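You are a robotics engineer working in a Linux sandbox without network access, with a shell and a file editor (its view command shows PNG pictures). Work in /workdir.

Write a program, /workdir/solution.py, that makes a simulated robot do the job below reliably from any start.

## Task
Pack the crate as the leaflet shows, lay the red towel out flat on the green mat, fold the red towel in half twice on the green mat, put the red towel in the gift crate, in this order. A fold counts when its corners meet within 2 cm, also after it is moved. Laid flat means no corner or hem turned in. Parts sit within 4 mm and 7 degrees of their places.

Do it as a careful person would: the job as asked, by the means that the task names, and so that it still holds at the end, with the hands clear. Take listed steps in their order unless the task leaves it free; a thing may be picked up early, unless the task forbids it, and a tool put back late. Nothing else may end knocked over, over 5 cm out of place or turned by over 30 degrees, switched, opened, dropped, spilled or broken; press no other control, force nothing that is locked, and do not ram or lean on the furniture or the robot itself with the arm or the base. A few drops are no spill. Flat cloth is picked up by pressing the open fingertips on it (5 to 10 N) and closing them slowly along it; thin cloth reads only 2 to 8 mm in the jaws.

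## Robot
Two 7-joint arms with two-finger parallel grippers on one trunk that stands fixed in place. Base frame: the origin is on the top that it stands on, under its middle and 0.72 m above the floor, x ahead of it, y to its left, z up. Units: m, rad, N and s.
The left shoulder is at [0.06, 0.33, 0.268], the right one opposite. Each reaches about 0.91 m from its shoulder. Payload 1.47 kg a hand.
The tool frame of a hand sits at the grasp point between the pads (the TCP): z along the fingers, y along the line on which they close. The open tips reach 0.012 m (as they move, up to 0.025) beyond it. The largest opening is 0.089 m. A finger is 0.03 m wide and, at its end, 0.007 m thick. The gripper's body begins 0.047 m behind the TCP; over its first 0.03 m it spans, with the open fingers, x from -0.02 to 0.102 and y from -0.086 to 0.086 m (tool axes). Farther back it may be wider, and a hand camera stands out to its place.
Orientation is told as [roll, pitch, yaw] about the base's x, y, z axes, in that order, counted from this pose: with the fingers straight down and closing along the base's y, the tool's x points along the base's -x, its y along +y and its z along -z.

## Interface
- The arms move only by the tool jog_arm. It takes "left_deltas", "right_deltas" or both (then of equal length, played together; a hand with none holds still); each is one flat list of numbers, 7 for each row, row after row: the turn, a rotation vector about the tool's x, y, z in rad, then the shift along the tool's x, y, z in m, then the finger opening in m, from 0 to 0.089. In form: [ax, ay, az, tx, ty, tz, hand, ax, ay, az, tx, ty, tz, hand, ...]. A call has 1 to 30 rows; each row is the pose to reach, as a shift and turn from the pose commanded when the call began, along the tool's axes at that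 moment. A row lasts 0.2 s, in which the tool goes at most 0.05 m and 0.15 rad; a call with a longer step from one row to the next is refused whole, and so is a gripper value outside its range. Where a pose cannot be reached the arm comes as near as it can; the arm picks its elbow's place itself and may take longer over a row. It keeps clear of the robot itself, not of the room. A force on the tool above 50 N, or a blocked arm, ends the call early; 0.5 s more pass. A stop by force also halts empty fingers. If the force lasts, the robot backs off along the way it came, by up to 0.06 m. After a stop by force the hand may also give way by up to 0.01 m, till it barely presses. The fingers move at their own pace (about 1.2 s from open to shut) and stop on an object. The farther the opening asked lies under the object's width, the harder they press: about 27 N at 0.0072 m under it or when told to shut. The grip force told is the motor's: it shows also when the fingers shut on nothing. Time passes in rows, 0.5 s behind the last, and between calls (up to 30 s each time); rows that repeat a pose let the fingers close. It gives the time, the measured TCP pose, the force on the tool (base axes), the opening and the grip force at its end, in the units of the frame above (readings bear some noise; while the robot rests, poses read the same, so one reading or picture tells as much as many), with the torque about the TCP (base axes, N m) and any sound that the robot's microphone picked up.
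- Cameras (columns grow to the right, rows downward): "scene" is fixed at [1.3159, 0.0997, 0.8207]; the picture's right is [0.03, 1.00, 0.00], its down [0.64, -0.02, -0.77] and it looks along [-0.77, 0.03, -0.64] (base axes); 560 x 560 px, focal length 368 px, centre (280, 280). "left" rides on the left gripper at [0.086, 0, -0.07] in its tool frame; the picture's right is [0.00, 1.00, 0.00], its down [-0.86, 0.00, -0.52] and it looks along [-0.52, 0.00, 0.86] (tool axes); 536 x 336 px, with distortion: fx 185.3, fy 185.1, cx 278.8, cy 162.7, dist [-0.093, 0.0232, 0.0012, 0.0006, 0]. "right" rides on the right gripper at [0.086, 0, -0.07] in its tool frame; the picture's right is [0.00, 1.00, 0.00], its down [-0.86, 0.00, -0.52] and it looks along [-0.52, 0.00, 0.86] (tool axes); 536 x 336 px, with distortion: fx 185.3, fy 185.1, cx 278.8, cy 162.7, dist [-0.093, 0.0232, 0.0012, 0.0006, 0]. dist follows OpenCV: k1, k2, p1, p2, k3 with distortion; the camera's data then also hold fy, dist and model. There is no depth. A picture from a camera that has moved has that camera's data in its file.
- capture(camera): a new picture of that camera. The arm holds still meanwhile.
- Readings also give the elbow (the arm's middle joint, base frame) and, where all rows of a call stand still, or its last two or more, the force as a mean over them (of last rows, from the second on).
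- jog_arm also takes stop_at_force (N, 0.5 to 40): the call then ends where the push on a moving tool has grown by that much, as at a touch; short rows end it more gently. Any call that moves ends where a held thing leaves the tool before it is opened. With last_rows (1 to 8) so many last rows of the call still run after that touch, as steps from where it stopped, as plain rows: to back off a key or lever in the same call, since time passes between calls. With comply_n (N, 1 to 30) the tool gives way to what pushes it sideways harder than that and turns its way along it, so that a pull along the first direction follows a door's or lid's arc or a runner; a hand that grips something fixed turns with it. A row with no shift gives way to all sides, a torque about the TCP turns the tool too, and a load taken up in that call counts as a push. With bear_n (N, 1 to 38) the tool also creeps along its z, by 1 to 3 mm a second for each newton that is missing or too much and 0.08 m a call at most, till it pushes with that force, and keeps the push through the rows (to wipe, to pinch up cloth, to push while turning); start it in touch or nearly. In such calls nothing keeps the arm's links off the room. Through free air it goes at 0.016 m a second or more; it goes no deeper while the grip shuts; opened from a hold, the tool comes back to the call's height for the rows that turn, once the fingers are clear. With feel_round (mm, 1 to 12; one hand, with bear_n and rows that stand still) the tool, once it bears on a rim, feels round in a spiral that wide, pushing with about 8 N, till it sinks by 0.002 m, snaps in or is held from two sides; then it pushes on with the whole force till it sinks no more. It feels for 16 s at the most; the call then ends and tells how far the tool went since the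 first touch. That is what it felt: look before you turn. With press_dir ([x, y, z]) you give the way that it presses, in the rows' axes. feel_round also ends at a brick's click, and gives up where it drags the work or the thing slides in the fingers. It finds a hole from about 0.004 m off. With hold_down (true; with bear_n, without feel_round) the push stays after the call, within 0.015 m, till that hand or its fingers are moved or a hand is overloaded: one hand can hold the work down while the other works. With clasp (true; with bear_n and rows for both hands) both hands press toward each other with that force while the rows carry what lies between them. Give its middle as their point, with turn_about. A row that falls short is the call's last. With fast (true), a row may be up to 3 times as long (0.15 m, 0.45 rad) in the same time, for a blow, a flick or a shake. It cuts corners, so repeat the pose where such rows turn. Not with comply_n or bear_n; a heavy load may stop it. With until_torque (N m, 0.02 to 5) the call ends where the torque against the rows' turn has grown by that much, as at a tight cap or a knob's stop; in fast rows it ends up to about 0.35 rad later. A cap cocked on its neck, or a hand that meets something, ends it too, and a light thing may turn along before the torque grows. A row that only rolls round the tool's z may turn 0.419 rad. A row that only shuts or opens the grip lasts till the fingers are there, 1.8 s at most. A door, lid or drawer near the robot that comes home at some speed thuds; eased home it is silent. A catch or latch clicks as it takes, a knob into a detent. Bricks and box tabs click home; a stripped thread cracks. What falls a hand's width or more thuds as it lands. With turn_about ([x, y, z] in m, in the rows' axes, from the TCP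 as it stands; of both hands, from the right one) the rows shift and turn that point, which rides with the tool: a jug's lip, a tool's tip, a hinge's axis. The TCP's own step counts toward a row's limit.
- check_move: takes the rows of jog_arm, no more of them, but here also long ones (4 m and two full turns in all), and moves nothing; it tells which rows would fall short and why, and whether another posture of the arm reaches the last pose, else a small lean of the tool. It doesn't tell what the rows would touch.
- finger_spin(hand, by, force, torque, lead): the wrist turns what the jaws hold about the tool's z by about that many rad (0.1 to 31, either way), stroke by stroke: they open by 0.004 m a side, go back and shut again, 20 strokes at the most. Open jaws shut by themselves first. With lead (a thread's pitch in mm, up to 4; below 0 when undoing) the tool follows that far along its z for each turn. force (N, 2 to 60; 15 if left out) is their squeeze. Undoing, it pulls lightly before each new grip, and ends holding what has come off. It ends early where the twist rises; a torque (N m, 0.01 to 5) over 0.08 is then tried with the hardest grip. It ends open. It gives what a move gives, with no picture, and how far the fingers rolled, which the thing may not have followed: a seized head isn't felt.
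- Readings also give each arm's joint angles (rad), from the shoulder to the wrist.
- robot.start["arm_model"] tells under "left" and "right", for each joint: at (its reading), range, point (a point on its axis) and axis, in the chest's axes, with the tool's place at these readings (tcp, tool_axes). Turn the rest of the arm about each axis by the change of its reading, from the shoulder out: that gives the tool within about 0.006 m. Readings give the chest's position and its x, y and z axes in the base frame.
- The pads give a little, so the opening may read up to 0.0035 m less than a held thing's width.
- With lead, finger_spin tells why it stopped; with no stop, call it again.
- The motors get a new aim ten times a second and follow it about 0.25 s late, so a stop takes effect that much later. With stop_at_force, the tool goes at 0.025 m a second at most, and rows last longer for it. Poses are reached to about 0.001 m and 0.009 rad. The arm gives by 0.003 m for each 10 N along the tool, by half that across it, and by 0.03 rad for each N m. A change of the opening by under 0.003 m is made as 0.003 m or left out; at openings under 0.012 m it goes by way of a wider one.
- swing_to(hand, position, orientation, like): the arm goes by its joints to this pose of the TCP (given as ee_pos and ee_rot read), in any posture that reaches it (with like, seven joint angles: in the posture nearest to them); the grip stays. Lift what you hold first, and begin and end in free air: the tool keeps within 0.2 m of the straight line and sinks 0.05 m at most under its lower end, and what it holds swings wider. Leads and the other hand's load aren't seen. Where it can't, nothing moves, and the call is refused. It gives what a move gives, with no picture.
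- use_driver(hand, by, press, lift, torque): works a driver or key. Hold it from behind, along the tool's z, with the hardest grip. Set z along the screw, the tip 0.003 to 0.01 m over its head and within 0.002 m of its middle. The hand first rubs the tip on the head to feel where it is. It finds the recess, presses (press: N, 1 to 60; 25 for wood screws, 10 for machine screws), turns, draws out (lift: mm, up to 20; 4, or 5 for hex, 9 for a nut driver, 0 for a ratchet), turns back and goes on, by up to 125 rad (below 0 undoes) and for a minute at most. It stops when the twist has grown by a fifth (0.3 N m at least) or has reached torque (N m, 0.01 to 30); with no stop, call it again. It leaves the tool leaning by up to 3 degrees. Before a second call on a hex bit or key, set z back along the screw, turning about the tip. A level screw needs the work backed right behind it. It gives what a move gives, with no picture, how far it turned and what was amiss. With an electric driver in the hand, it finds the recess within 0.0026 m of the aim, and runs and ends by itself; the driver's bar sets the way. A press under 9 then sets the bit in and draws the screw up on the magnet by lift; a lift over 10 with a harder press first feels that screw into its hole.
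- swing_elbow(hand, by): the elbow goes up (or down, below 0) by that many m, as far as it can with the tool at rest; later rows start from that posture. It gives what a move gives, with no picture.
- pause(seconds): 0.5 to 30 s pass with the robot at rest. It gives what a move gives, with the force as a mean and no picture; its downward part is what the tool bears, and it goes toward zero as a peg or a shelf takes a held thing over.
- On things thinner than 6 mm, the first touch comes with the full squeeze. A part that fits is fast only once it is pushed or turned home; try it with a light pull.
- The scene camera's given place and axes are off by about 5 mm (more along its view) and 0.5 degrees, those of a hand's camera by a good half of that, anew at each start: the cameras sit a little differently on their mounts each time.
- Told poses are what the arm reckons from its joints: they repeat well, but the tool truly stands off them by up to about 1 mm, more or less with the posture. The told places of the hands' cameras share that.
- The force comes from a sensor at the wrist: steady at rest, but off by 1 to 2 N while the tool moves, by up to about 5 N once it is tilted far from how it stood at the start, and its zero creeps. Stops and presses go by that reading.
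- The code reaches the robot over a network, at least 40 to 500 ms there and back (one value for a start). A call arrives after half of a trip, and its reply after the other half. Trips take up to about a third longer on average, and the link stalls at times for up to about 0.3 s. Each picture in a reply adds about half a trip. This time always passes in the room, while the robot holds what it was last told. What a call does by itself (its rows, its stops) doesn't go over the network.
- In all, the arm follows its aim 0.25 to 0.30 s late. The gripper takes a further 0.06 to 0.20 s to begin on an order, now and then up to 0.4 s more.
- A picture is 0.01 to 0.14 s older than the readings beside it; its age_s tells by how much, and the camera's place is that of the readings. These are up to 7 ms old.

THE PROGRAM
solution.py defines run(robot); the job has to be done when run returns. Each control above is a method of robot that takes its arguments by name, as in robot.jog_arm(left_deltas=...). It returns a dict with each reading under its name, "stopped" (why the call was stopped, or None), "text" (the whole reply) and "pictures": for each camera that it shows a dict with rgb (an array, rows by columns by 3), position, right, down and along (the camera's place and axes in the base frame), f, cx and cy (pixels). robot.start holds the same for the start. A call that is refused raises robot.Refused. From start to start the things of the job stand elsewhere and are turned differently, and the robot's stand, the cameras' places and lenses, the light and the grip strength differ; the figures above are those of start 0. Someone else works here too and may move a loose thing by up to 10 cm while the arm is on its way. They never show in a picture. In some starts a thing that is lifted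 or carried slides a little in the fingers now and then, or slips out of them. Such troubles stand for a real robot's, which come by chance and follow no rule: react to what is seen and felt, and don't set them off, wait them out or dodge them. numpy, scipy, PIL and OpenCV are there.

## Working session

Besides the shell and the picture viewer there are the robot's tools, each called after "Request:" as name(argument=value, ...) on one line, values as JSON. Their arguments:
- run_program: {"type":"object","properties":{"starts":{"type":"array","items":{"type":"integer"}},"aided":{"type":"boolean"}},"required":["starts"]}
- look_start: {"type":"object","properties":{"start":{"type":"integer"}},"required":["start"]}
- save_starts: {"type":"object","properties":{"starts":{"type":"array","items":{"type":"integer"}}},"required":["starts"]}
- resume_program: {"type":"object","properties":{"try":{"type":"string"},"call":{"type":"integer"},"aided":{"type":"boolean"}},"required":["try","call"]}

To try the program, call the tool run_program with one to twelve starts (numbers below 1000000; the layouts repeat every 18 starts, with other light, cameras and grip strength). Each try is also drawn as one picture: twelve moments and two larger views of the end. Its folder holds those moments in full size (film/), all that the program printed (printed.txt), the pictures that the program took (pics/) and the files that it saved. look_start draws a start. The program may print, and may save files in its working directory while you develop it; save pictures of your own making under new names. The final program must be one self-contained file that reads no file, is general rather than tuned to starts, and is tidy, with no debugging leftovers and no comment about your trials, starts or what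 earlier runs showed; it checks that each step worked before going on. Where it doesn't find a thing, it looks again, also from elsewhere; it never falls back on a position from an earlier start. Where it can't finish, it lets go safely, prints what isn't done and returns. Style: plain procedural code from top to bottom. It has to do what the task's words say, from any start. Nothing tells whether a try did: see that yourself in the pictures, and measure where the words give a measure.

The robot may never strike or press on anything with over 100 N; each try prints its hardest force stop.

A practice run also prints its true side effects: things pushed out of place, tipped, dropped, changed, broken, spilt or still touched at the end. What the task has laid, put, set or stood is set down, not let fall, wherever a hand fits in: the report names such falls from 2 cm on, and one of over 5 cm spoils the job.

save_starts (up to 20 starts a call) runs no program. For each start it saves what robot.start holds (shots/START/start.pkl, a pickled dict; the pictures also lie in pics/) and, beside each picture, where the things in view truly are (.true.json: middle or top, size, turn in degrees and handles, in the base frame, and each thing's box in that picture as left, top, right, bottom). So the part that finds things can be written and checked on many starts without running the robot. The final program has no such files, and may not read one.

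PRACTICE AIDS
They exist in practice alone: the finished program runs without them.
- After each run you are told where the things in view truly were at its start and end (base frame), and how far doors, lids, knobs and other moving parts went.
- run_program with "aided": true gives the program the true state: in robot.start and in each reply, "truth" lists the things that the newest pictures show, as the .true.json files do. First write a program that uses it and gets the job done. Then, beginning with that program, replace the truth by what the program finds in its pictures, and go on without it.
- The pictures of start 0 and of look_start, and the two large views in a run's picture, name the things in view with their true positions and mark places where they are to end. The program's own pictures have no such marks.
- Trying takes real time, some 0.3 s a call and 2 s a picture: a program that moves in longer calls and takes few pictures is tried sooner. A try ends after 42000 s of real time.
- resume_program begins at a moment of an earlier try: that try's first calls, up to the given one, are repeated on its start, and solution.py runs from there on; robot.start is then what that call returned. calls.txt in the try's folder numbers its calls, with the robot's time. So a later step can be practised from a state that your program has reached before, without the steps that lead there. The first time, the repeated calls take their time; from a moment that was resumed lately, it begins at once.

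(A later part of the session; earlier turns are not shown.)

```bash
cd /workdir; ls; wc -l src/*.py; cat src/g_run.py; cat src/f_fold.py
```

```text
at.sh
bak
build.py
crop.py
dev
final.py
lg.py
mont.py
multi.py
pics
pics.py
pk.py
rc.py
runs
shots
show.py
solution.py
src
start0
tl.sh
tt.sh
tw.sh
two.py
two.sh
v.png
v.sh
viz
  288 src/a_motion.py
  221 src/b_vision.py
  240 src/c_things.py
  599 src/d_pack.py
  567 src/e_towel.py
  146 src/f_fold.py
   32 src/g_run.py
 2093 total
# ---------------------------------------------------------------- the job

def put_towel_away():
    state["hanging"] = on_mat(-0.15, 0.02)
    for tries_left in range(0, -1, -1):
        view = lay_out()
        note("FLAT", corners())
        try:
            stow(*fold_again(*fold_once(view)))
            return
        except Trouble as trouble:
            note("TROUBLE", trouble, corners())
            if not tries_left:
                raise
            print("Once more:", trouble)
            put_down()


def run(robot):
    state.update(robot=robot, now=robot.start, aim={}, asked=dict.fromkeys(HANDS, OPEN),
                 mount={hand: np.zeros(6) for hand in HANDS}, gains={hand: np.ones(3) for hand in HANDS},
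                 places={}, feet={}, tried=[], chance=np.random.default_rng(0))
    undone = "packing the crate, and spreading, folding and packing the towel"
    try:
        pack_crate(survey(robot.start))
        note("PACKED")
        undone = "spreading, folding and packing the towel"
        put_towel_away()
    except (Trouble, robot.Refused) as trouble:
        print(f"Not done: {undone} ({trouble}).")
    for hand in HANDS:
        clear_away(hand)
# ---------------------------------------------------------------- folding it and putting it away

STRIP = 0.008           # of the lower layer, which the first fold leaves bare


def drape(direction, end, forth, path):
    """Lifts the line that the hands hold, so that the two halves hang together, and trails them down.

    The hands turn till their line has that direction, and go forth to the end. Each step of the path
    gives the way that is left, the height, how each hand leans forth, and the speed.
    """
    held = {hand: aim(hand) for hand in HANDS}
    half = at_height(held["left"][0] - held["right"][0], 0) / 2
    twist = turn(wrap(heading(direction) - heading(half)) * UP)
    for number, (far, z, leans, step) in enumerate(path):
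        carry({hand: (end - far * forth + z * UP + side * twist @ half,
                      turn(lean * np.cross(forth, UP)) @ twist @ held[hand][1])
               for hand, side, lean in zip(HANDS, (1, -1), leans)}, step)
        if number == 1:
            state["now"] = state["robot"].pause(seconds=1.5)
        note("drape", far, z, corners())
    let_go(width=0.028)
    stand_by("right")


def measure_fold(size, direction, aside):
    """The map and frame of the folded towel; too large an outline tells that its corners have not met."""
    view = cells, cloth, _ = towel_map(aside)
    frame = middle, _, sides = frame_of(cells, cloth, direction)
    note("folded", mm(middle), sides - size, round(cloth.sum() * MAP_CELL ** 2 / sides.prod(), 3), spread())
    if np.abs(sides - size).max() > 0.02:
        raise Trouble("the corners of the fold do not meet")
    return view, frame


def hem_near(cells, cloth, place, out):
    """Where the towel ends on the line through a place."""
    beyond, aside = np.moveaxis((cells - place) @ np.c_[out, np.cross(UP, out)], -1, 0)
    band = (np.abs(aside) < 0.025) & (np.abs(beyond) < 0.016)
    return place + (cloth[band].mean() - 0.5) * 0.032 * out


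def end_pattern(view, middle, axes, sides):
    """Where the flowers on top lie from the middle of the towel's far edge."""
    spots = (flowers_on(*view) - hem_near(*view[:2], middle + sides[0] / 2 * axes[0], axes[0])) @ axes.T
    return spots[(np.abs(spots - (-0.05, 0)) < (0.04, 0.06)).all(1)]


def draw_back(place, out, far):
    """Presses the open fingertips on the top layer and slides it that far against the way out."""
    approach("left", at_height(place, 0.06), reaching("left", at_height(place, 0.03), out), 0.08)
    touch_mat("left", tip_length(0.08))
    start = aim("left")
    end = (start[0] - far * out, start[1])
    play({"left": [start] * 2 + line(start, end, 0.003) + [end] * 2}, bear_n=4.0)
    rise("left", 0.07)
    note("drawn", corners())


def fold_once(view):
    """Folds the long hems onto each other on the far side, with a narrow strip of the lower one bare."""
    middle, axes, sides = frame_of(*view[:2], way(0, 1))
    flat = end_pattern(view, middle, axes, sides)
    for hand, inward in zip(HANDS, (axes[1], -axes[1])):
        pinch(hand, middle - (sides[1] / 2 - 0.018) * inward, inward, 0.05)
    drape(way(1, 0.06), on_mat(-0.018, -0.035), way(0.06, -1), (
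        (0.12, 0.14, (-0.3, -0.45), 0.03), (0.17, 0.19, (-0.5, -0.65), 0.03), (0.175, 0.16, (-0.5, -0.65), 0.03),
        (0.11, 0.115, (-0.3, -0.5), 0.015), (0.035, 0.04, (0.2, -0.2), 0.02), (0.0, 0.036, (0.4, -0.1), 0.006)))
    for _ in range(4):
        view, (middle, axes, sides) = measure_fold(TOWEL[::-1] / (2, 1), way(0, 1), 0.0)
        back, aside = (flat[:, None] - end_pattern(view, middle, axes, sides)).reshape(-1, 2).T
        strips = back[(np.abs(aside) < 0.008) & (np.abs(back - STRIP) < PITCH / 2)]
        note("strip", np.round(np.sort(strips) * 1e3, 1))
        if len(strips) < 3:
            break
        lacking = STRIP - np.median(strips)
        if -0.004 < lacking < 0.0015:
            return middle, axes, sides
        draw_back(middle + 0.01 * axes[0], axes[0], 1.3 * lacking + np.copysign(0.002, lacking))
    raise Trouble("the long hems do not lie on each other")


def pinch_edge(hand, place, out, facing, span, depth, lean):
    """Pinches an edge with fingers that lean in over it, so that only their corners touch, at that depth."""
    gather(hand, place - (depth + 0.015 * np.cos(lean)) * out, facing, span, lean=-lean * out)


def pinch_open_edge(middle, axes, sides):
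    """Fingers only pick up the layer that they touch, so they come down on the bare strip of the lower one."""
    out, lean = axes[0], 0.55
    hem = middle + sides[0] / 2 * out
    travel("left", at_height(hem, 0.1), tool_axes(heading(-out), -0.2 * out), 0.1, 0.06)
    cells = grid(hem, 0.05, MAP_CELL) + (MAT_TOP + 0.001) * UP
    seen = hem_near(cells, cloth_on(look("left"), cells), hem, out)
    note("hem", mm(hem), mm(seen))
    pinch_edge("left", seen, out, out, 0.045, 0.003, lean)
    rise("left", 0.07)
    note("tent", corners())
    picture = look("left")
    under = np.median(sample(contrast(picture, "green"), project(picture, grid(seen - 0.02 * out, 0.004, MAP_CELL))))
    note("under", under)
    if not holds_cloth("left"):
        raise Trouble("the lower layer was not caught")


def fold_again(middle, axes, sides):
    """Folds the short hems onto each other, to the right."""
    pinch_open_edge(middle, axes, sides)
    pinch_edge("right", middle - sides[0] / 2 * axes[0], -axes[0], axes[0], 0.05, 0.005, 0.35)
    forth = way(0.95, -0.3)
    drape(way(0.3, 0.95), on_mat(0.01, 0.01), forth, (
        (0.13, 0.17, (0, 0), 0.03), (0.225, 0.25, (0, 0), 0.03), (0.23, 0.22, (0, 0), 0.03), (0.165, 0.17, (0, 0), 0.015),
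        (0.035, 0.042, (-0.15, -0.15), 0.02), (0.0, 0.038, (-0.2, -0.2), 0.006)))
    return measure_fold(TOWEL / 2, forth, -0.1)[1]


def crate_view():
    return viewpoint(at_height(shifted(state["crate"], 0, 0.04), 0.23), heading(way(0, -1)), 0.4)


def stow(middle, axes, sides):
    """Draws the folded towel over the crate's wall into the large compartment.

    It is held where the long hems run round the last fold: drawn by these, the corners stay together.
    """
    out, far = axes
    corner = middle + sides / 2 @ axes
    look_at_crate(crate_view)
    travel("left", *viewpoint(at_height(corner, 0.17) - 0.03 * far, heading(-out), 0.2), 0.1, OPEN)
    cells = grid(corner, 0.12, MAP_CELL) + (MAT_TOP + 0.008) * UP
    cloth = cloth_on(look("left"), cells)
    seen = hem_near(cells, cloth, corner - 0.05 * far, out) + 0.05 * far
    seen = hem_near(cells, cloth, seen - 0.04 * out, far) + 0.04 * out
    note("corner", mm(corner), mm(seen), rel())
    pinch("left", seen - 0.018 * far - 0.008 * out, -out, 0.055, toward=-far)
    note("held", rel())
    for x, y, z, yaw, lean, step in (
            (0.285, 0.026, 0.06, -0.4, -0.1, 0.015), (0.175, 0.021, 0.1, -0.45, -0.25, 0.015),
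            (0.065, 0.021, 0.1, -0.45, -0.25, 0.012), (-0.025, 0.036, 0.085, -0.3, -0.2, 0.01),
            (-0.075, 0.066, 0.06, 0.0, 0.0, 0.008), (-0.088, 0.104, 0.038, 0.18, 0.1, 0.006)):
        place = shifted(state["crate"], x, y, np.pi - yaw)
        carry({"left": (at_height(place, z), leaning(place[2], lean))}, step)
        note("dragged", x, rel(), opening("left"))
    let_go(["left"], opening("left") + 0.012)
    look_at_crate(crate_view)
    note("STOWED", rel())
```

```bash
cd /workdir; cat src/e_towel.py
```

```text
# ---------------------------------------------------------------- seeing the towel

TOWEL = np.array([0.395, 0.275])
PITCH = 0.028           # of the flowers in a row; the rows run along the long hems
MAP_CELL = 0.002


def disc(radius):
    return cv2.getStructuringElement(cv2.MORPH_ELLIPSE, (2 * radius + 1,) * 2)


def largest_part(mask):
    parts, count = ndimage.label(mask)
    return parts == 1 + np.argmax(np.bincount(parts.ravel(), minlength=2)[1:])


def cloth_on(picture, points):
    """Which points of a grid with 2 mm between them the towel covers, its white flowers included."""
    hue, saturation, value = np.moveaxis(picture["hsv"], -1, 0)
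    red = coloured(picture, "red") & picture["free"]
    pale = (saturation < 0.45) & (value > 0.55) & ~coloured(picture, "green") & picture["free"]
    red, pale = np.moveaxis(sample(np.dstack([red, pale]), project(picture, points)) > 0.5, -1, 0)
    red = cv2.morphologyEx(red.astype(np.uint8), cv2.MORPH_OPEN, disc(1))
    parts, count = ndimage.label(cv2.morphologyEx(pale.astype(np.uint8), cv2.MORPH_OPEN, disc(2)))
    flowers = (np.bincount(parts.ravel()) < 200)[parts]
    cloth = cv2.morphologyEx(red | flowers, cv2.MORPH_CLOSE, disc(5))
    return ndimage.binary_fill_holes(largest_part(cloth & cv2.dilate(red, disc(7))))


def towel_map(aside=0.0):
    """A grid on the table, the towel's part of it and the picture, taken by the left hand from above."""
    centre = on_mat(0, 0.02)
    eye = at_height(centre, 0.36) + way(aside, 0)
    make_room("left", eye)
    travel("left", *viewpoint(eye, heading(way(0, -1)), 0.2), 0.2, OPEN)
    cells, picture = grid(centre, 0.4, MAP_CELL) + (MAT_TOP + 0.002) * UP, look("left")
    cloth = cloth_on(picture, cells)
    if cloth.sum() * MAP_CELL ** 2 < 0.005:
        raise Trouble("the towel is not in sight")
    note("map", corners())
    return cells, cloth, picture


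def right_angles(cells, cloth):
    """The points where the outline is like a flat corner, each with the way into the cloth and its misfit."""
    offsets = grid((0, 0), 0.032, MAP_CELL)
    apart = np.linalg.norm(offsets, axis=-1)
    ways, misfits = [along(angle) for angle in np.radians(np.arange(0, 360, 6))], []
    for inward in ways:
        wedge = expit((offsets @ inward - np.abs(offsets @ np.cross(UP, inward))) / 0.0007)
        weights = (apart < 0.033) / (apart + 0.012)
        wrong = cv2.filter2D(cloth.astype(np.float32), -1, weights * (1 - 2 * wedge)) + (weights * wedge).sum()
        misfits.append(wrong / (weights * wedge).sum())
    least, which = np.min(misfits, 0), np.argmin(misfits, 0)
    tips = (least < 0.35) & (least == ndimage.minimum_filter(least, 21))
    return [(tip, ways[number], misfit) for tip, number, misfit in zip(cells[tips], which[tips], least[tips])]


def flowers_on(cells, cloth, picture):
    rgb = sample(picture["rgb"], project(picture, cells))
    pale = rgb[..., 1] / (rgb[..., 0] + 10)
    low, high = np.percentile(pale[cloth], [25, 97])
    pale = np.clip((pale - low) / (high - low), 0, 1) * cloth
    blobs = ndimage.gaussian_filter(pale, 2.0) - ndimage.gaussian_filter(pale, 4.0)
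    tops = (blobs == ndimage.maximum_filter(blobs, footprint=disc(5))) & (blobs > 0.12)
    weights = np.maximum(blobs, 0)[..., None] ** 2
    sums = cv2.filter2D(np.dstack([cells * weights, weights]), -1, disc(3) * 1.0)[tops]
    return sums[:, :3] / sums[:, 3:]


def row_share(flowers, start, end, across):
    """The share of a line beside which a row of flowers lies open to view, as along an uncovered long hem."""
    spots = (flowers - start) @ np.c_[unit(end - start), across]
    spots = spots[(spots[:, 1] > -0.02) & (spots[:, 1] < 0.055)]
    gaps = spots[None] - spots[:, None]
    linked = (np.abs(np.linalg.norm(gaps, axis=-1) - PITCH) < 0.0025) & (gaps[..., 0] > 0.86 * PITCH)
    beyond = np.arange(0.02, norm(end - start) - 0.02, 0.005)[:, None] - spots[linked.any(1), 0]
    return ((beyond > 0) & (beyond < PITCH)).any(1).mean()


def height_at(place, pictures):
    """The height at which both pictures show the same pattern, for what the first shows at a place."""
    eye = camera(pictures[0])[0]
    heights = np.arange(0, 0.08, 0.003)
    patch = (grid(place, 0.018, MAP_CELL) + place[2] * UP).reshape(-1, 3)
    patches = eye + (1 - heights / eye[2])[:, None, None] * (patch - eye)
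    reds = [sample(cv2.GaussianBlur(coloured(picture, "red") * 1.0, (0, 0), 1.0), project(picture, patches))
            for picture in pictures]
    return heights[np.argmin(((reds[0] - reds[1]) ** 2).sum(1))]


def frame_of(cells, cloth, direction=None):
    """The middle of the least rectangle round the towel, its axes (the first near u or direction) and its sides."""
    near = state["mat"][2] if direction is None else heading(direction)
    middle, sides, angle = cv2.minAreaRect(cells[cloth][:, :2].astype(np.float32))
    yaw = near + wrap(np.radians(angle) - near, np.pi / 2)
    axes = np.array([along(yaw), along(yaw - np.pi / 2)])
    spread = cells[cloth] @ axes.T
    low, high = np.percentile(spread, [1.5, 98.5], axis=0)
    return at_height((low + high) / 2 @ axes, MAT_TOP), axes, (high - low) / 0.97


# ---------------------------------------------------------------- taking hold of it

PRESS = 6.5
RIDGE = 0.013           # how far the fingers close while they press
TIP_DEPTH = 0.018       # of a pinch across a corner, from its tip
NO_LEAN = np.zeros(3)


def reaching(hand, place, facing, lean=NO_LEAN, level=False):
    """Fingers down with the camera on the side of facing, tipped by lean and as the reach asks.

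    With level, the reach does not lift one fingertip above the other.
    """
    out = facing if level else unit(at_height(place - SHOULDER[hand], 0))
    for more in sorted(np.arange(-1.3, 1.31, 0.05), key=lambda more: abs(more - 0.01)):
        axes = tool_axes(heading(-facing), lean + more * out)
        body = min((place + axes @ [x, y, -0.047])[2] for x, y in ((0, 0.086), (0, -0.086), (0.102, 0)))
        if 0.205 < wrist_reach(hand, place, axes) < (0.71 if level else 0.66) and body > 0.015:
            return axes
    raise Trouble(f"the {hand} hand cannot reach the towel")


def can_pinch(hand, place):
    """Whether a place is in reach, and clear of the crate, the leaflet and the table's edge."""
    u, v = (place - on_mat(0, 0)) @ np.c_[way(1, 0), way(0, 1)]
    return 0.17 < norm((place - SHOULDER[hand])[:2]) < 0.72 and -0.25 < u < 0.205 and -0.19 < v < 0.185


def clear_away(hand):
    back_off(hand)
    if hand == "right" and aim(hand)[0][2] < SAFE_HEIGHT - 0.01:
        stand_by(hand)
    else:
        park(hand)


def make_room(hand, place):
    """Sends the other hand away if it is idle and near a place that this one is to go to."""
    other = OTHER[hand]
    if not holds_cloth(other) and norm((aim(other)[0] - place)[:2]) < 0.27:
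        clear_away(other)


def approach(hand, place, axes, width):
    """Goes to a pose low over the mat; from far off, by way of the place past the leaflet."""
    make_room(hand, place)
    if hand == "right" and norm((aim(hand)[0] - on_mat(0, 0))[:2]) > 0.45:
        stand_by(hand)
    travel(hand, place, axes, 0.12, width)


def shut_on_cloth(hand):
    """Fingers that meet a thick fold stop too soon; a second bite holds it firmly."""
    set_fingers(hand, 0.0)
    if grip_force(hand) < 18:
        set_fingers(hand, opening(hand) + 0.005)
        set_fingers(hand, 0.0)


def touch_mat(hand, tips):
    """Lowers fingertips that reach that far beyond the grasp point till they touch the cloth."""
    return descend(hand, tips + 0.015, 3.0) or descend(hand, tips - 0.008, 3.0, step=0.0015)


def gather(hand, middle, facing, span, lean=NO_LEAN, above=0.045, toward=NO_LEAN):
    """Presses the open fingertips on the cloth to both sides of middle, and closes them along it."""
    if not can_pinch(hand, middle):
        raise Trouble(f"the {hand} hand cannot reach the towel")
    axes = reaching(hand, at_height(middle, 0.03), facing, lean, level=True)

    def row(width, z):
        return at_height(middle, z) + (span - width) / 2 * toward - tip_length(width) * axes[:, 2], axes, width

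    approach(hand, *row(span, above))
    touch_mat(hand, tip_length(span))
    widths = [span, span, *np.linspace(span, RIDGE, int(span / 0.006)), RIDGE]
    for _ in range(2):
        z = (aim(hand)[0] + tip_length(opening(hand)) * axes[:, 2])[2]
        play({hand: [row(width, z) for width in widths]}, bear_n=PRESS, press_dir=list(-axes[2]))
        widths = [width for width in widths if width < opening(hand) - 0.004]
        if "left the tool" not in (state["now"]["stopped"] or "") or not widths:
            break
    rise(hand, aim(hand)[0][2] + 0.0065)     # the table's drag would hold the fingers back
    shut_on_cloth(hand)
    rise(hand, aim(hand)[0][2] + 0.01)
    note("gathered", hand, mm(middle), opening(hand), grip_force(hand))


def holds_cloth(hand):
    return state["asked"][hand] == 0 and opening(hand) > 0.0004


def pinch(hand, middle, facing, span, **options):
    for wider in (0.0, 0.012):
        gather(hand, middle, facing, min(span + wider, OPEN), **options)
        if opening(hand) > 0.0014:
            return
    raise Trouble(f"the {hand} hand did not get hold of the towel")


def carry(goals, step=0.03):
    """Moves hands that hold the towel together, in straight lines, to their (place, axes)."""
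    count = max(len(line(aim(hand), goal, step)) for hand, goal in goals.items())
    stopped = play({hand: line(aim(hand), goal, count=count) for hand, goal in goals.items()})
    if stopped or not all(map(holds_cloth, goals)):
        raise Trouble("the towel could not be carried on")
    for hand in goals:
        raise_elbow(hand)


def facing_of(hand):
    return -along(yaw_and_lean(aim(hand)[1])[0])


def overhang(axes):
    """How far the lean of a hand takes the cloth in its fingertips off the place under the grasp point."""
    return 0.02 * (axes[:, 2] + UP)


def held_at(hand):
    return aim(hand)[0] + overhang(aim(hand)[1])


def hold_out(right, direction, length, step=0.03, facings=None):
    """Carries the towel till the right hand holds it at right and the left one that far from there.

    The hands turn with the line between them, unless they are told which way to face.
    """
    twist = turn((heading(direction) - heading(held_at("left") - held_at("right"))) * UP)
    facings, goals = facings or [twist @ facing_of(hand) for hand in HANDS], {}
    for hand, place, facing in zip(HANDS, (right + length * unit(direction), right), facings):
        axes = reaching(hand, place, facing)
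        goals[hand] = place - overhang(axes), axes
    carry(goals, step)


def tighten(step=0.01):
    """Draws the hands apart till the towel pulls at them; gives the length of cloth between them."""
    direction = unit(held_at("left") - held_at("right"))
    slack = (force("right") - force("left")) @ direction / 2
    while norm(held_at("left") - held_at("right")) < norm(TOWEL):
        move("left", aim("left")[0] + step * direction)
        if not all(map(holds_cloth, HANDS)):
            break
        if (force("right") - force("left")) @ direction / 2 > slack + 0.9:
            note("taut", round(norm(held_at("left") - held_at("right")), 3), corners())
            return norm(held_at("left") - held_at("right"))
    raise Trouble("the towel does not hang from both hands")


def let_go(hands=HANDS, width=0.04):
    play({hand: [(*aim(hand), width)] for hand in hands})
    play({hand: line(aim(hand), (aim(hand)[0] - 0.07 * aim(hand)[1][:, 2], aim(hand)[1]), count=3)
          for hand in hands})


def back_off(hand):
    """Takes a hand that leans toward its own base outward, to where it can stand upright."""
    place, axes = aim(hand)
    out = at_height(place - SHOULDER[hand], 0)
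    if norm(out) < 0.26:
        move(hand, at_height(SHOULDER[hand] + 0.26 * unit(out), max(place[2], 0.12)))


def put_down():
    """Lays whatever the hands still hold of the towel on the mat, and takes the right arm out of the way."""
    lifted = [hand for hand in HANDS if holds_cloth(hand) and aim(hand)[0][2] > 0.09]
    if len(lifted) == 2:
        middle = (aim("left")[0] + aim("right")[0]) / 2
        for place in (on_mat(-0.03, 0.04, max(middle[2], 0.4)), on_mat(-0.05, -0.02, 0.06)):
            shift = place - (aim("left")[0] + aim("right")[0]) / 2
            play({hand: line(aim(hand), (aim(hand)[0] + shift, aim(hand)[1])) for hand in HANDS})
    for hand in HANDS[::-1]:
        if lifted != [hand] and state["asked"][hand] < 0.03:
            let_go([hand])
    if lifted != ["right"]:
        clear_away("right")
    if lifted != ["left"]:
        back_off("left")
    if len(lifted) == 1:
        drag_out(lifted[0])
    if lifted == ["right"]:
        clear_away("right")


def drag_out(hand):
    """Trails the towel down along the mat with one hand, so that its lowest corner comes to lie free."""
    start, end = ((-0.14, 0.04), (0.15, 0.07)) if hand == "left" else ((-0.05, 0.1), (-0.1, -0.15))
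    facing = way(0, 1) if hand == "left" else way(1, 0)
    park(OTHER[hand])
    rise(hand, 0.48)
    for place in (on_mat(*start, 0.48), on_mat(*start, 0.33), on_mat(*end, 0.05)):
        travel(hand, place, reaching(hand, place, facing), 0.0)
    let_go([hand], 0.06)


# ---------------------------------------------------------------- laying it flat

ROUNDS = 14
HANGING_END = 0.44   # the height at which the right hand takes the end of the hanging towel


def pointing(hand):
    """The way that a hand points when it holds the towel in the air."""
    return heading(state["hanging"] - SHOULDER[hand]) - (1.0 if hand == "left" else 0.0)


def level_hand(hand, lean=1.4):
    return tool_axes(pointing(hand) + np.pi, lean * along(pointing(hand)))


def hanging_tips(picture, top):
    """The towel's points that seem to hang farthest from top, taken to lie in the upright plane under it."""
    eye = camera(picture)[0]
    across = np.cross(UP, unit(at_height(top - eye, 0)))
    plane = (top + np.arange(-0.2, 0.2, MAP_CELL)[:, None] * across
             - np.arange(0, 0.65, MAP_CELL)[:, None, None] * UP)
    cloth = cloth_on(picture, plane)
    if cloth.sum() < 200 or plane[cloth][:, 2].max() < eye[2] - 0.05:
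        return []
    apart = np.linalg.norm(plane - top, axis=-1) * cloth
    tips = (apart == ndimage.maximum_filter(apart, 11)) & (apart > apart.max() - 0.05)
    return list(plane[tips][np.argsort(-apart[tips])])


def matched_point(pictures, seen):
    """Moves a point along the last picture's line of sight to where all show the same pattern round it."""
    eye = camera(pictures[-1])[0]
    offsets = grid((0, 0), 0.04, MAP_CELL).reshape(-1, 3)
    patch = seen + offsets[:, :1] * np.cross(UP, unit(seen - eye)) + offsets[:, 1:2] * UP
    scales = np.arange(0.45, 1.55, 0.01)
    patches = eye + scales[:, None, None] * (patch - eye)
    reds = [sample(cv2.GaussianBlur(coloured(picture, "red") * 1.0, (0, 0), 2.5), project(picture, patches))
            for picture in pictures]
    weights = np.exp(-(offsets ** 2).sum(1) / (2 * 0.016 ** 2))
    unlike = sum((red - reds[-1]) ** 2 @ weights for red in reds[:-1])
    return eye + scales[np.argmin(unlike)] * (seen - eye)


def lowest_corner():
    """Lowers the hanging towel till its end is in front of the right hand, and finds that corner."""
    ahead, aside = along(pointing("right")), along(pointing("right") + np.pi / 2)
    view = at_height(state["hanging"], HANGING_END) - 0.17 * ahead
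    travel("right", view, level_hand("right"), 0.0, OPEN)
    for _ in range(4):
        tips = hanging_tips(look("right"), pose("left")[0])
        down = min(tips[0][2] - HANGING_END if tips else 0.12, aim("left")[0][2] - HANGING_END - 0.2)
        if down < 0.025:
            break
        carry({"left": (aim("left")[0] - down * UP, aim("left")[1])}, step=0.015)
    top, pictures = pose("left")[0], []
    for side in (-0.05, 0.05, 0.0):
        move("right", view + side * aside)
        pictures.append(look("right"))
    tips = hanging_tips(pictures[-1], top)
    if not tips:
        raise Trouble("the towel does not hang from the hand")
    return max((matched_point(pictures, tip) for tip in tips), key=lambda tip: norm(tip - top))


def take_lowest():
    """Takes the lowest corner of the towel that the left hand holds up; gives the length between."""
    for _ in range(3):
        state["now"] = state["robot"].pause(seconds=2.0)
        tip = lowest_corner()
        length = norm(pose("left")[0] - tip)
        note("lowest", mm(tip), length, corners())
        if length < 0.28:
            raise Trouble("the towel hangs in a bunch")
        grip = tip + 0.012 * UP
        lean = np.interp(grip[2], [0.33, 0.41, 0.5], [1.1, 1.4, 1.6])     # keeps the wrist above the leaflet
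        before = grip - 0.09 * along(pointing("right"))
        move("right", before, level_hand("right", lean))
        move("right", grip, step=0.02)
        shut_on_cloth("right")
        if holds_cloth("right"):
            return length
        move("right", before, width=OPEN)
    raise Trouble("the hanging corner was missed")


def pinch_corner(hand, tip, inward):
    """Takes a corner by its two hems. The left camera looks away from its base, the right one at the cloth."""
    facing = inward * np.sign(inward @ (tip - SHOULDER[hand])) if hand == "left" else inward
    pinch(hand, tip + TIP_DEPTH * inward, facing, 0.075, above=0.07)


def take_free_corner(cells, cloth, picture):
    """The left hand takes the point of the outline that is most like a corner lying alone on the mat."""
    pictures, middle = [picture, towel_map(0.12)[2]], cells[cloth].mean(0)

    def doubt(corner):
        tip, inward, misfit = corner
        return (height_at(tip + 0.012 * inward, pictures) + 0.07 * misfit - 0.1 * norm(tip - middle)
                + 0.01 * times_tried(tip))

    free = [corner for corner in right_angles(cells, cloth) if can_pinch("left", corner[0] + TIP_DEPTH * corner[1])]
    if not free:
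        nearest = min(cells[cv2.erode(cloth.astype(np.uint8), disc(5)) > 0], key=lambda cell: norm(cell - on_mat(0, 0.05)))
        free = [(nearest, unit(middle - on_mat(0, 0.05)), 1.0)]
    tip, inward, _ = min(free, key=doubt)
    state["tried"].append(tip)
    pinch_corner("left", tip, inward)


def lay_down(right, direction, length, drop, last=0.0):
    """Trails the towel, which hangs down by drop, toward the robot, till right is only last away."""
    back = np.cross(direction, UP)
    for far, z, step in ((drop, drop + 0.1, 0.03), (drop, drop, 0.02), (last + 0.05, last + 0.065, 0.02),
                         (last, 0.038, 0.012)):
        hold_out(at_height(right + far * back, z), direction, length, step)
    note("laid", corners())


def lay_by_diagonal(view):
    """Hangs the towel up by a corner, takes the lowest one too, and lays it down doubled between them.

    The right hand keeps its corner.
    """
    slant = way(0.64, 0.77)
    take_free_corner(*view)
    travel("left", at_height(state["hanging"], 0.87), level_hand("left", 1.55), 0.5)
    length = take_lowest()
    hold_out(on_mat(-0.28, -0.07, 0.38), slant, max(length - 0.07, 0.25), facings=(-slant, slant))
    lay_down(on_mat(-0.125, -0.22), slant, tighten() - 0.022, 0.22)
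    let_go(["left"], 0.05)
    back_off("left")


def arms_clear(right, left):
    """Whether the right hand gets to its place without coming under the left arm."""
    arm = at_height(left - SHOULDER["left"], 0)
    out = at_height(right - SHOULDER["left"], 0)
    return norm(out - np.clip(out @ arm / (arm @ arm), 0, 1) * arm) > 0.15 and np.cross(out, arm)[2] > 0


def open_hem(cells, cloth, picture):
    """The ends, right and left, of the best long hem that no other layer covers, and the way across it."""
    flowers, corners_seen = flowers_on(cells, cloth, picture), right_angles(cells, cloth)
    ends = {hand: [end for end in corners_seen if can_pinch(hand, end[0] + TIP_DEPTH * end[1])
                   and times_tried(end[0]) < 2] for hand in HANDS}
    if holds_cloth("right"):
        held = at_height(aim("right")[0], cells[0, 0, 2])
        ends["right"] = [end for end in ends["right"] if norm(end[0] - held) > 0.1] + [(held, way(0.3, 0.95), None)]
    best, least = None, 0.5
    for right, left in product(ends["right"], ends["left"]):
        length, hem = norm(left[0] - right[0]), unit(left[0] - right[0])
        if 0.29 < length < 0.41 and min(right[1] @ hem, -left[1] @ hem) > 0.3 and arms_clear(right[0], left[0]):
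            across = np.cross(UP, hem) * np.sign(np.cross(hem, right[1] + left[1])[2])
            share = row_share(flowers, right[0], left[0], across)
            far = ((right[0] + left[0]) / 2 - on_mat(0, 0)) @ way(-0.5, 0.87)
            doubt = 0.7 * (1 - share) + left[2] + (right[2] or 0.13) + 1.5 * max(0, 0.375 - length) - 0.8 * far
            note("pair", mm(right[0]), mm(left[0]), round(share, 2), round(doubt, 2)) if share > 0.5 else 0
            if share > 0.65 and doubt < least:
                best, least = (right, left, across), doubt
    return best


def lay_by_hem(right, left, across):
    """Hangs the towel up by a long hem and lays it down, which leaves the other long hem flat and free.

    Taken by such a flat hem, it is laid in its place on the mat; else askew, where both hands reach.
    """
    length, hem = norm(left[0] - right[0]), unit(left[0] - right[0])
    flat = length > TOWEL[0] - 0.016 and max(left[2], right[2] or 1.0) < 0.15 and abs(left[1] @ right[1]) < 0.4
    note("hem", mm(right[0]), mm(left[0]), flat)
    state["tried"] += [left[0]]
    if holds_cloth("right") and right[2]:
        let_go(["right"])
    for hand, (tip, inward, misfit), side in (("left", left, -1), ("right", right, 1)):
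        if flat:
            pinch(hand, tip + 0.017 * side * hem + 0.014 * across, side * hem, 0.04)
        elif misfit:
            pinch_corner(hand, tip, inward)
    carry({hand: (at_height(aim(hand)[0], 0.2), aim(hand)[1]) for hand in HANDS})
    state["tried"] = []
    if flat:
        hold_out(on_mat(-0.19, -0.02, 0.36), way(0.93, 0.37), length - 0.048)
        length = tighten(0.005) - 0.001
        lay_down(on_mat(-0.008 - length / 2, -0.075), way(1, 0.03), length, 0.258)
    else:
        hold_out(on_mat(-0.2, -0.06, 0.43), way(0.75, 0.66), length - 0.05)
        lay_down(on_mat(-0.1, -0.215), way(0.93, 0.37), tighten() - 0.01, 0.255, 0.09)
    let_go(width=0.05)
    back_off("left")
    stand_by("right")


def smooth_corner(hand, corner, inward, facing):
    """Strokes a corner's tip outward with the shut fingers and pats it down."""
    axes = reaching(hand, at_height(corner, 0.03), facing)
    lowest = 0.007 * abs(axes[2, 1]) + 0.015 * abs(axes[2, 0])

    def above(depth, gap):
        return at_height(corner + depth * inward, MAT_TOP + lowest + gap) - tip_length(0) * axes[:, 2]

    approach(hand, above(0.13, 0.06), axes, 0.0)
    move(hand, above(0.11, 0.005), step=0.015)
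    move(hand, above(0.008, 0.004), step=0.01)
    descend(hand, above(0, -0.008)[2], 3.0, step=0.001)
    move(hand, aim(hand)[0] - 0.06 * axes[:, 2])
    note("smoothed", hand, mm(corner), corners())


def smooth_near_corners(cells, cloth):
    middle, axes, _ = frame_of(cells, cloth)
    far = np.percentile(cells[cloth] @ axes[1], 98.5) + 0.004
    for hand, side in (("left", 1), ("right", -1)):
        corner = middle + side * (TOWEL[0] / 2 - 0.008) * axes[0] + (far - TOWEL[1] - middle @ axes[1]) * axes[1]
        inward = unit(axes[1] - 0.3 * side * axes[0])
        while norm((corner - SHOULDER[hand])[:2]) < 0.09:
            corner = corner + 0.002 * inward
        smooth_corner(hand, corner, inward, axes[1])
        back_off(hand)
    stand_by("right")


def corner_gaps(cells, cloth):
    """How much is missing from each corner of the towel's outline: near left, near right, far left, far right."""
    middle, axes, sides = frame_of(cells, cloth)
    gaps = []
    for signs in np.array([[1, -1], [-1, -1], [1, 1], [-1, 1]]):
        out = signs * ((cells[cloth] - middle) @ axes.T) - sides / 2
        out = out[(out > -0.06).all(1)]
        gaps.append((out.max(0).sum() - out.sum(1).max()) / 2 ** 0.5 if len(out) else 1.0)
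    return np.array(gaps)


def spread_out(cells, cloth, short):
    """Whether the towel lies on the mat as a rectangle that lacks no more than short of its length and width."""
    middle, _, sides = frame_of(cells, cloth)
    full = cloth.sum() * MAP_CELL ** 2 / sides.prod()
    if full > 0.9: note("spread", mm(middle), sides, round(full, 3), corner_gaps(cells, cloth))
    extent = np.abs((cells[cloth] - on_mat(0, 0)) @ np.c_[way(1, 0), way(0, 1)]).max(0)
    return (sides > TOWEL - short).all() and full > 0.95 and (extent < np.array(MAT_SIZE) / 2 + 0.015).all()


def lay_out():
    """Goes on spreading the towel till it lies flat; gives its map."""
    smoothed, troubled = 0, False
    for _ in range(ROUNDS):
        try:
            if troubled:
                put_down()
            troubled, held = False, holds_cloth("right")
            view = cells, cloth, _ = towel_map(0.03 if held else 0.0)
            if not held and spread_out(cells, cloth, np.array([0.02, 0.04])):
                if spread_out(cells, cloth, 0.018) and corner_gaps(cells, cloth).max() < 0.011:
                    return view
                if smoothed < 2:
                    smoothed += 1
                    smooth_near_corners(cells, cloth)
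                    continue
            smoothed, hem = 0, open_hem(*view)
            if hem:
                lay_by_hem(*hem)
            elif held:
                put_down()
            else:
                lay_by_diagonal(view)
        except Trouble as trouble:
            print("Once more:", trouble)
            note("TROUBLE", trouble, corners())
            troubled = True
    raise Trouble("the towel could not be laid flat")
```

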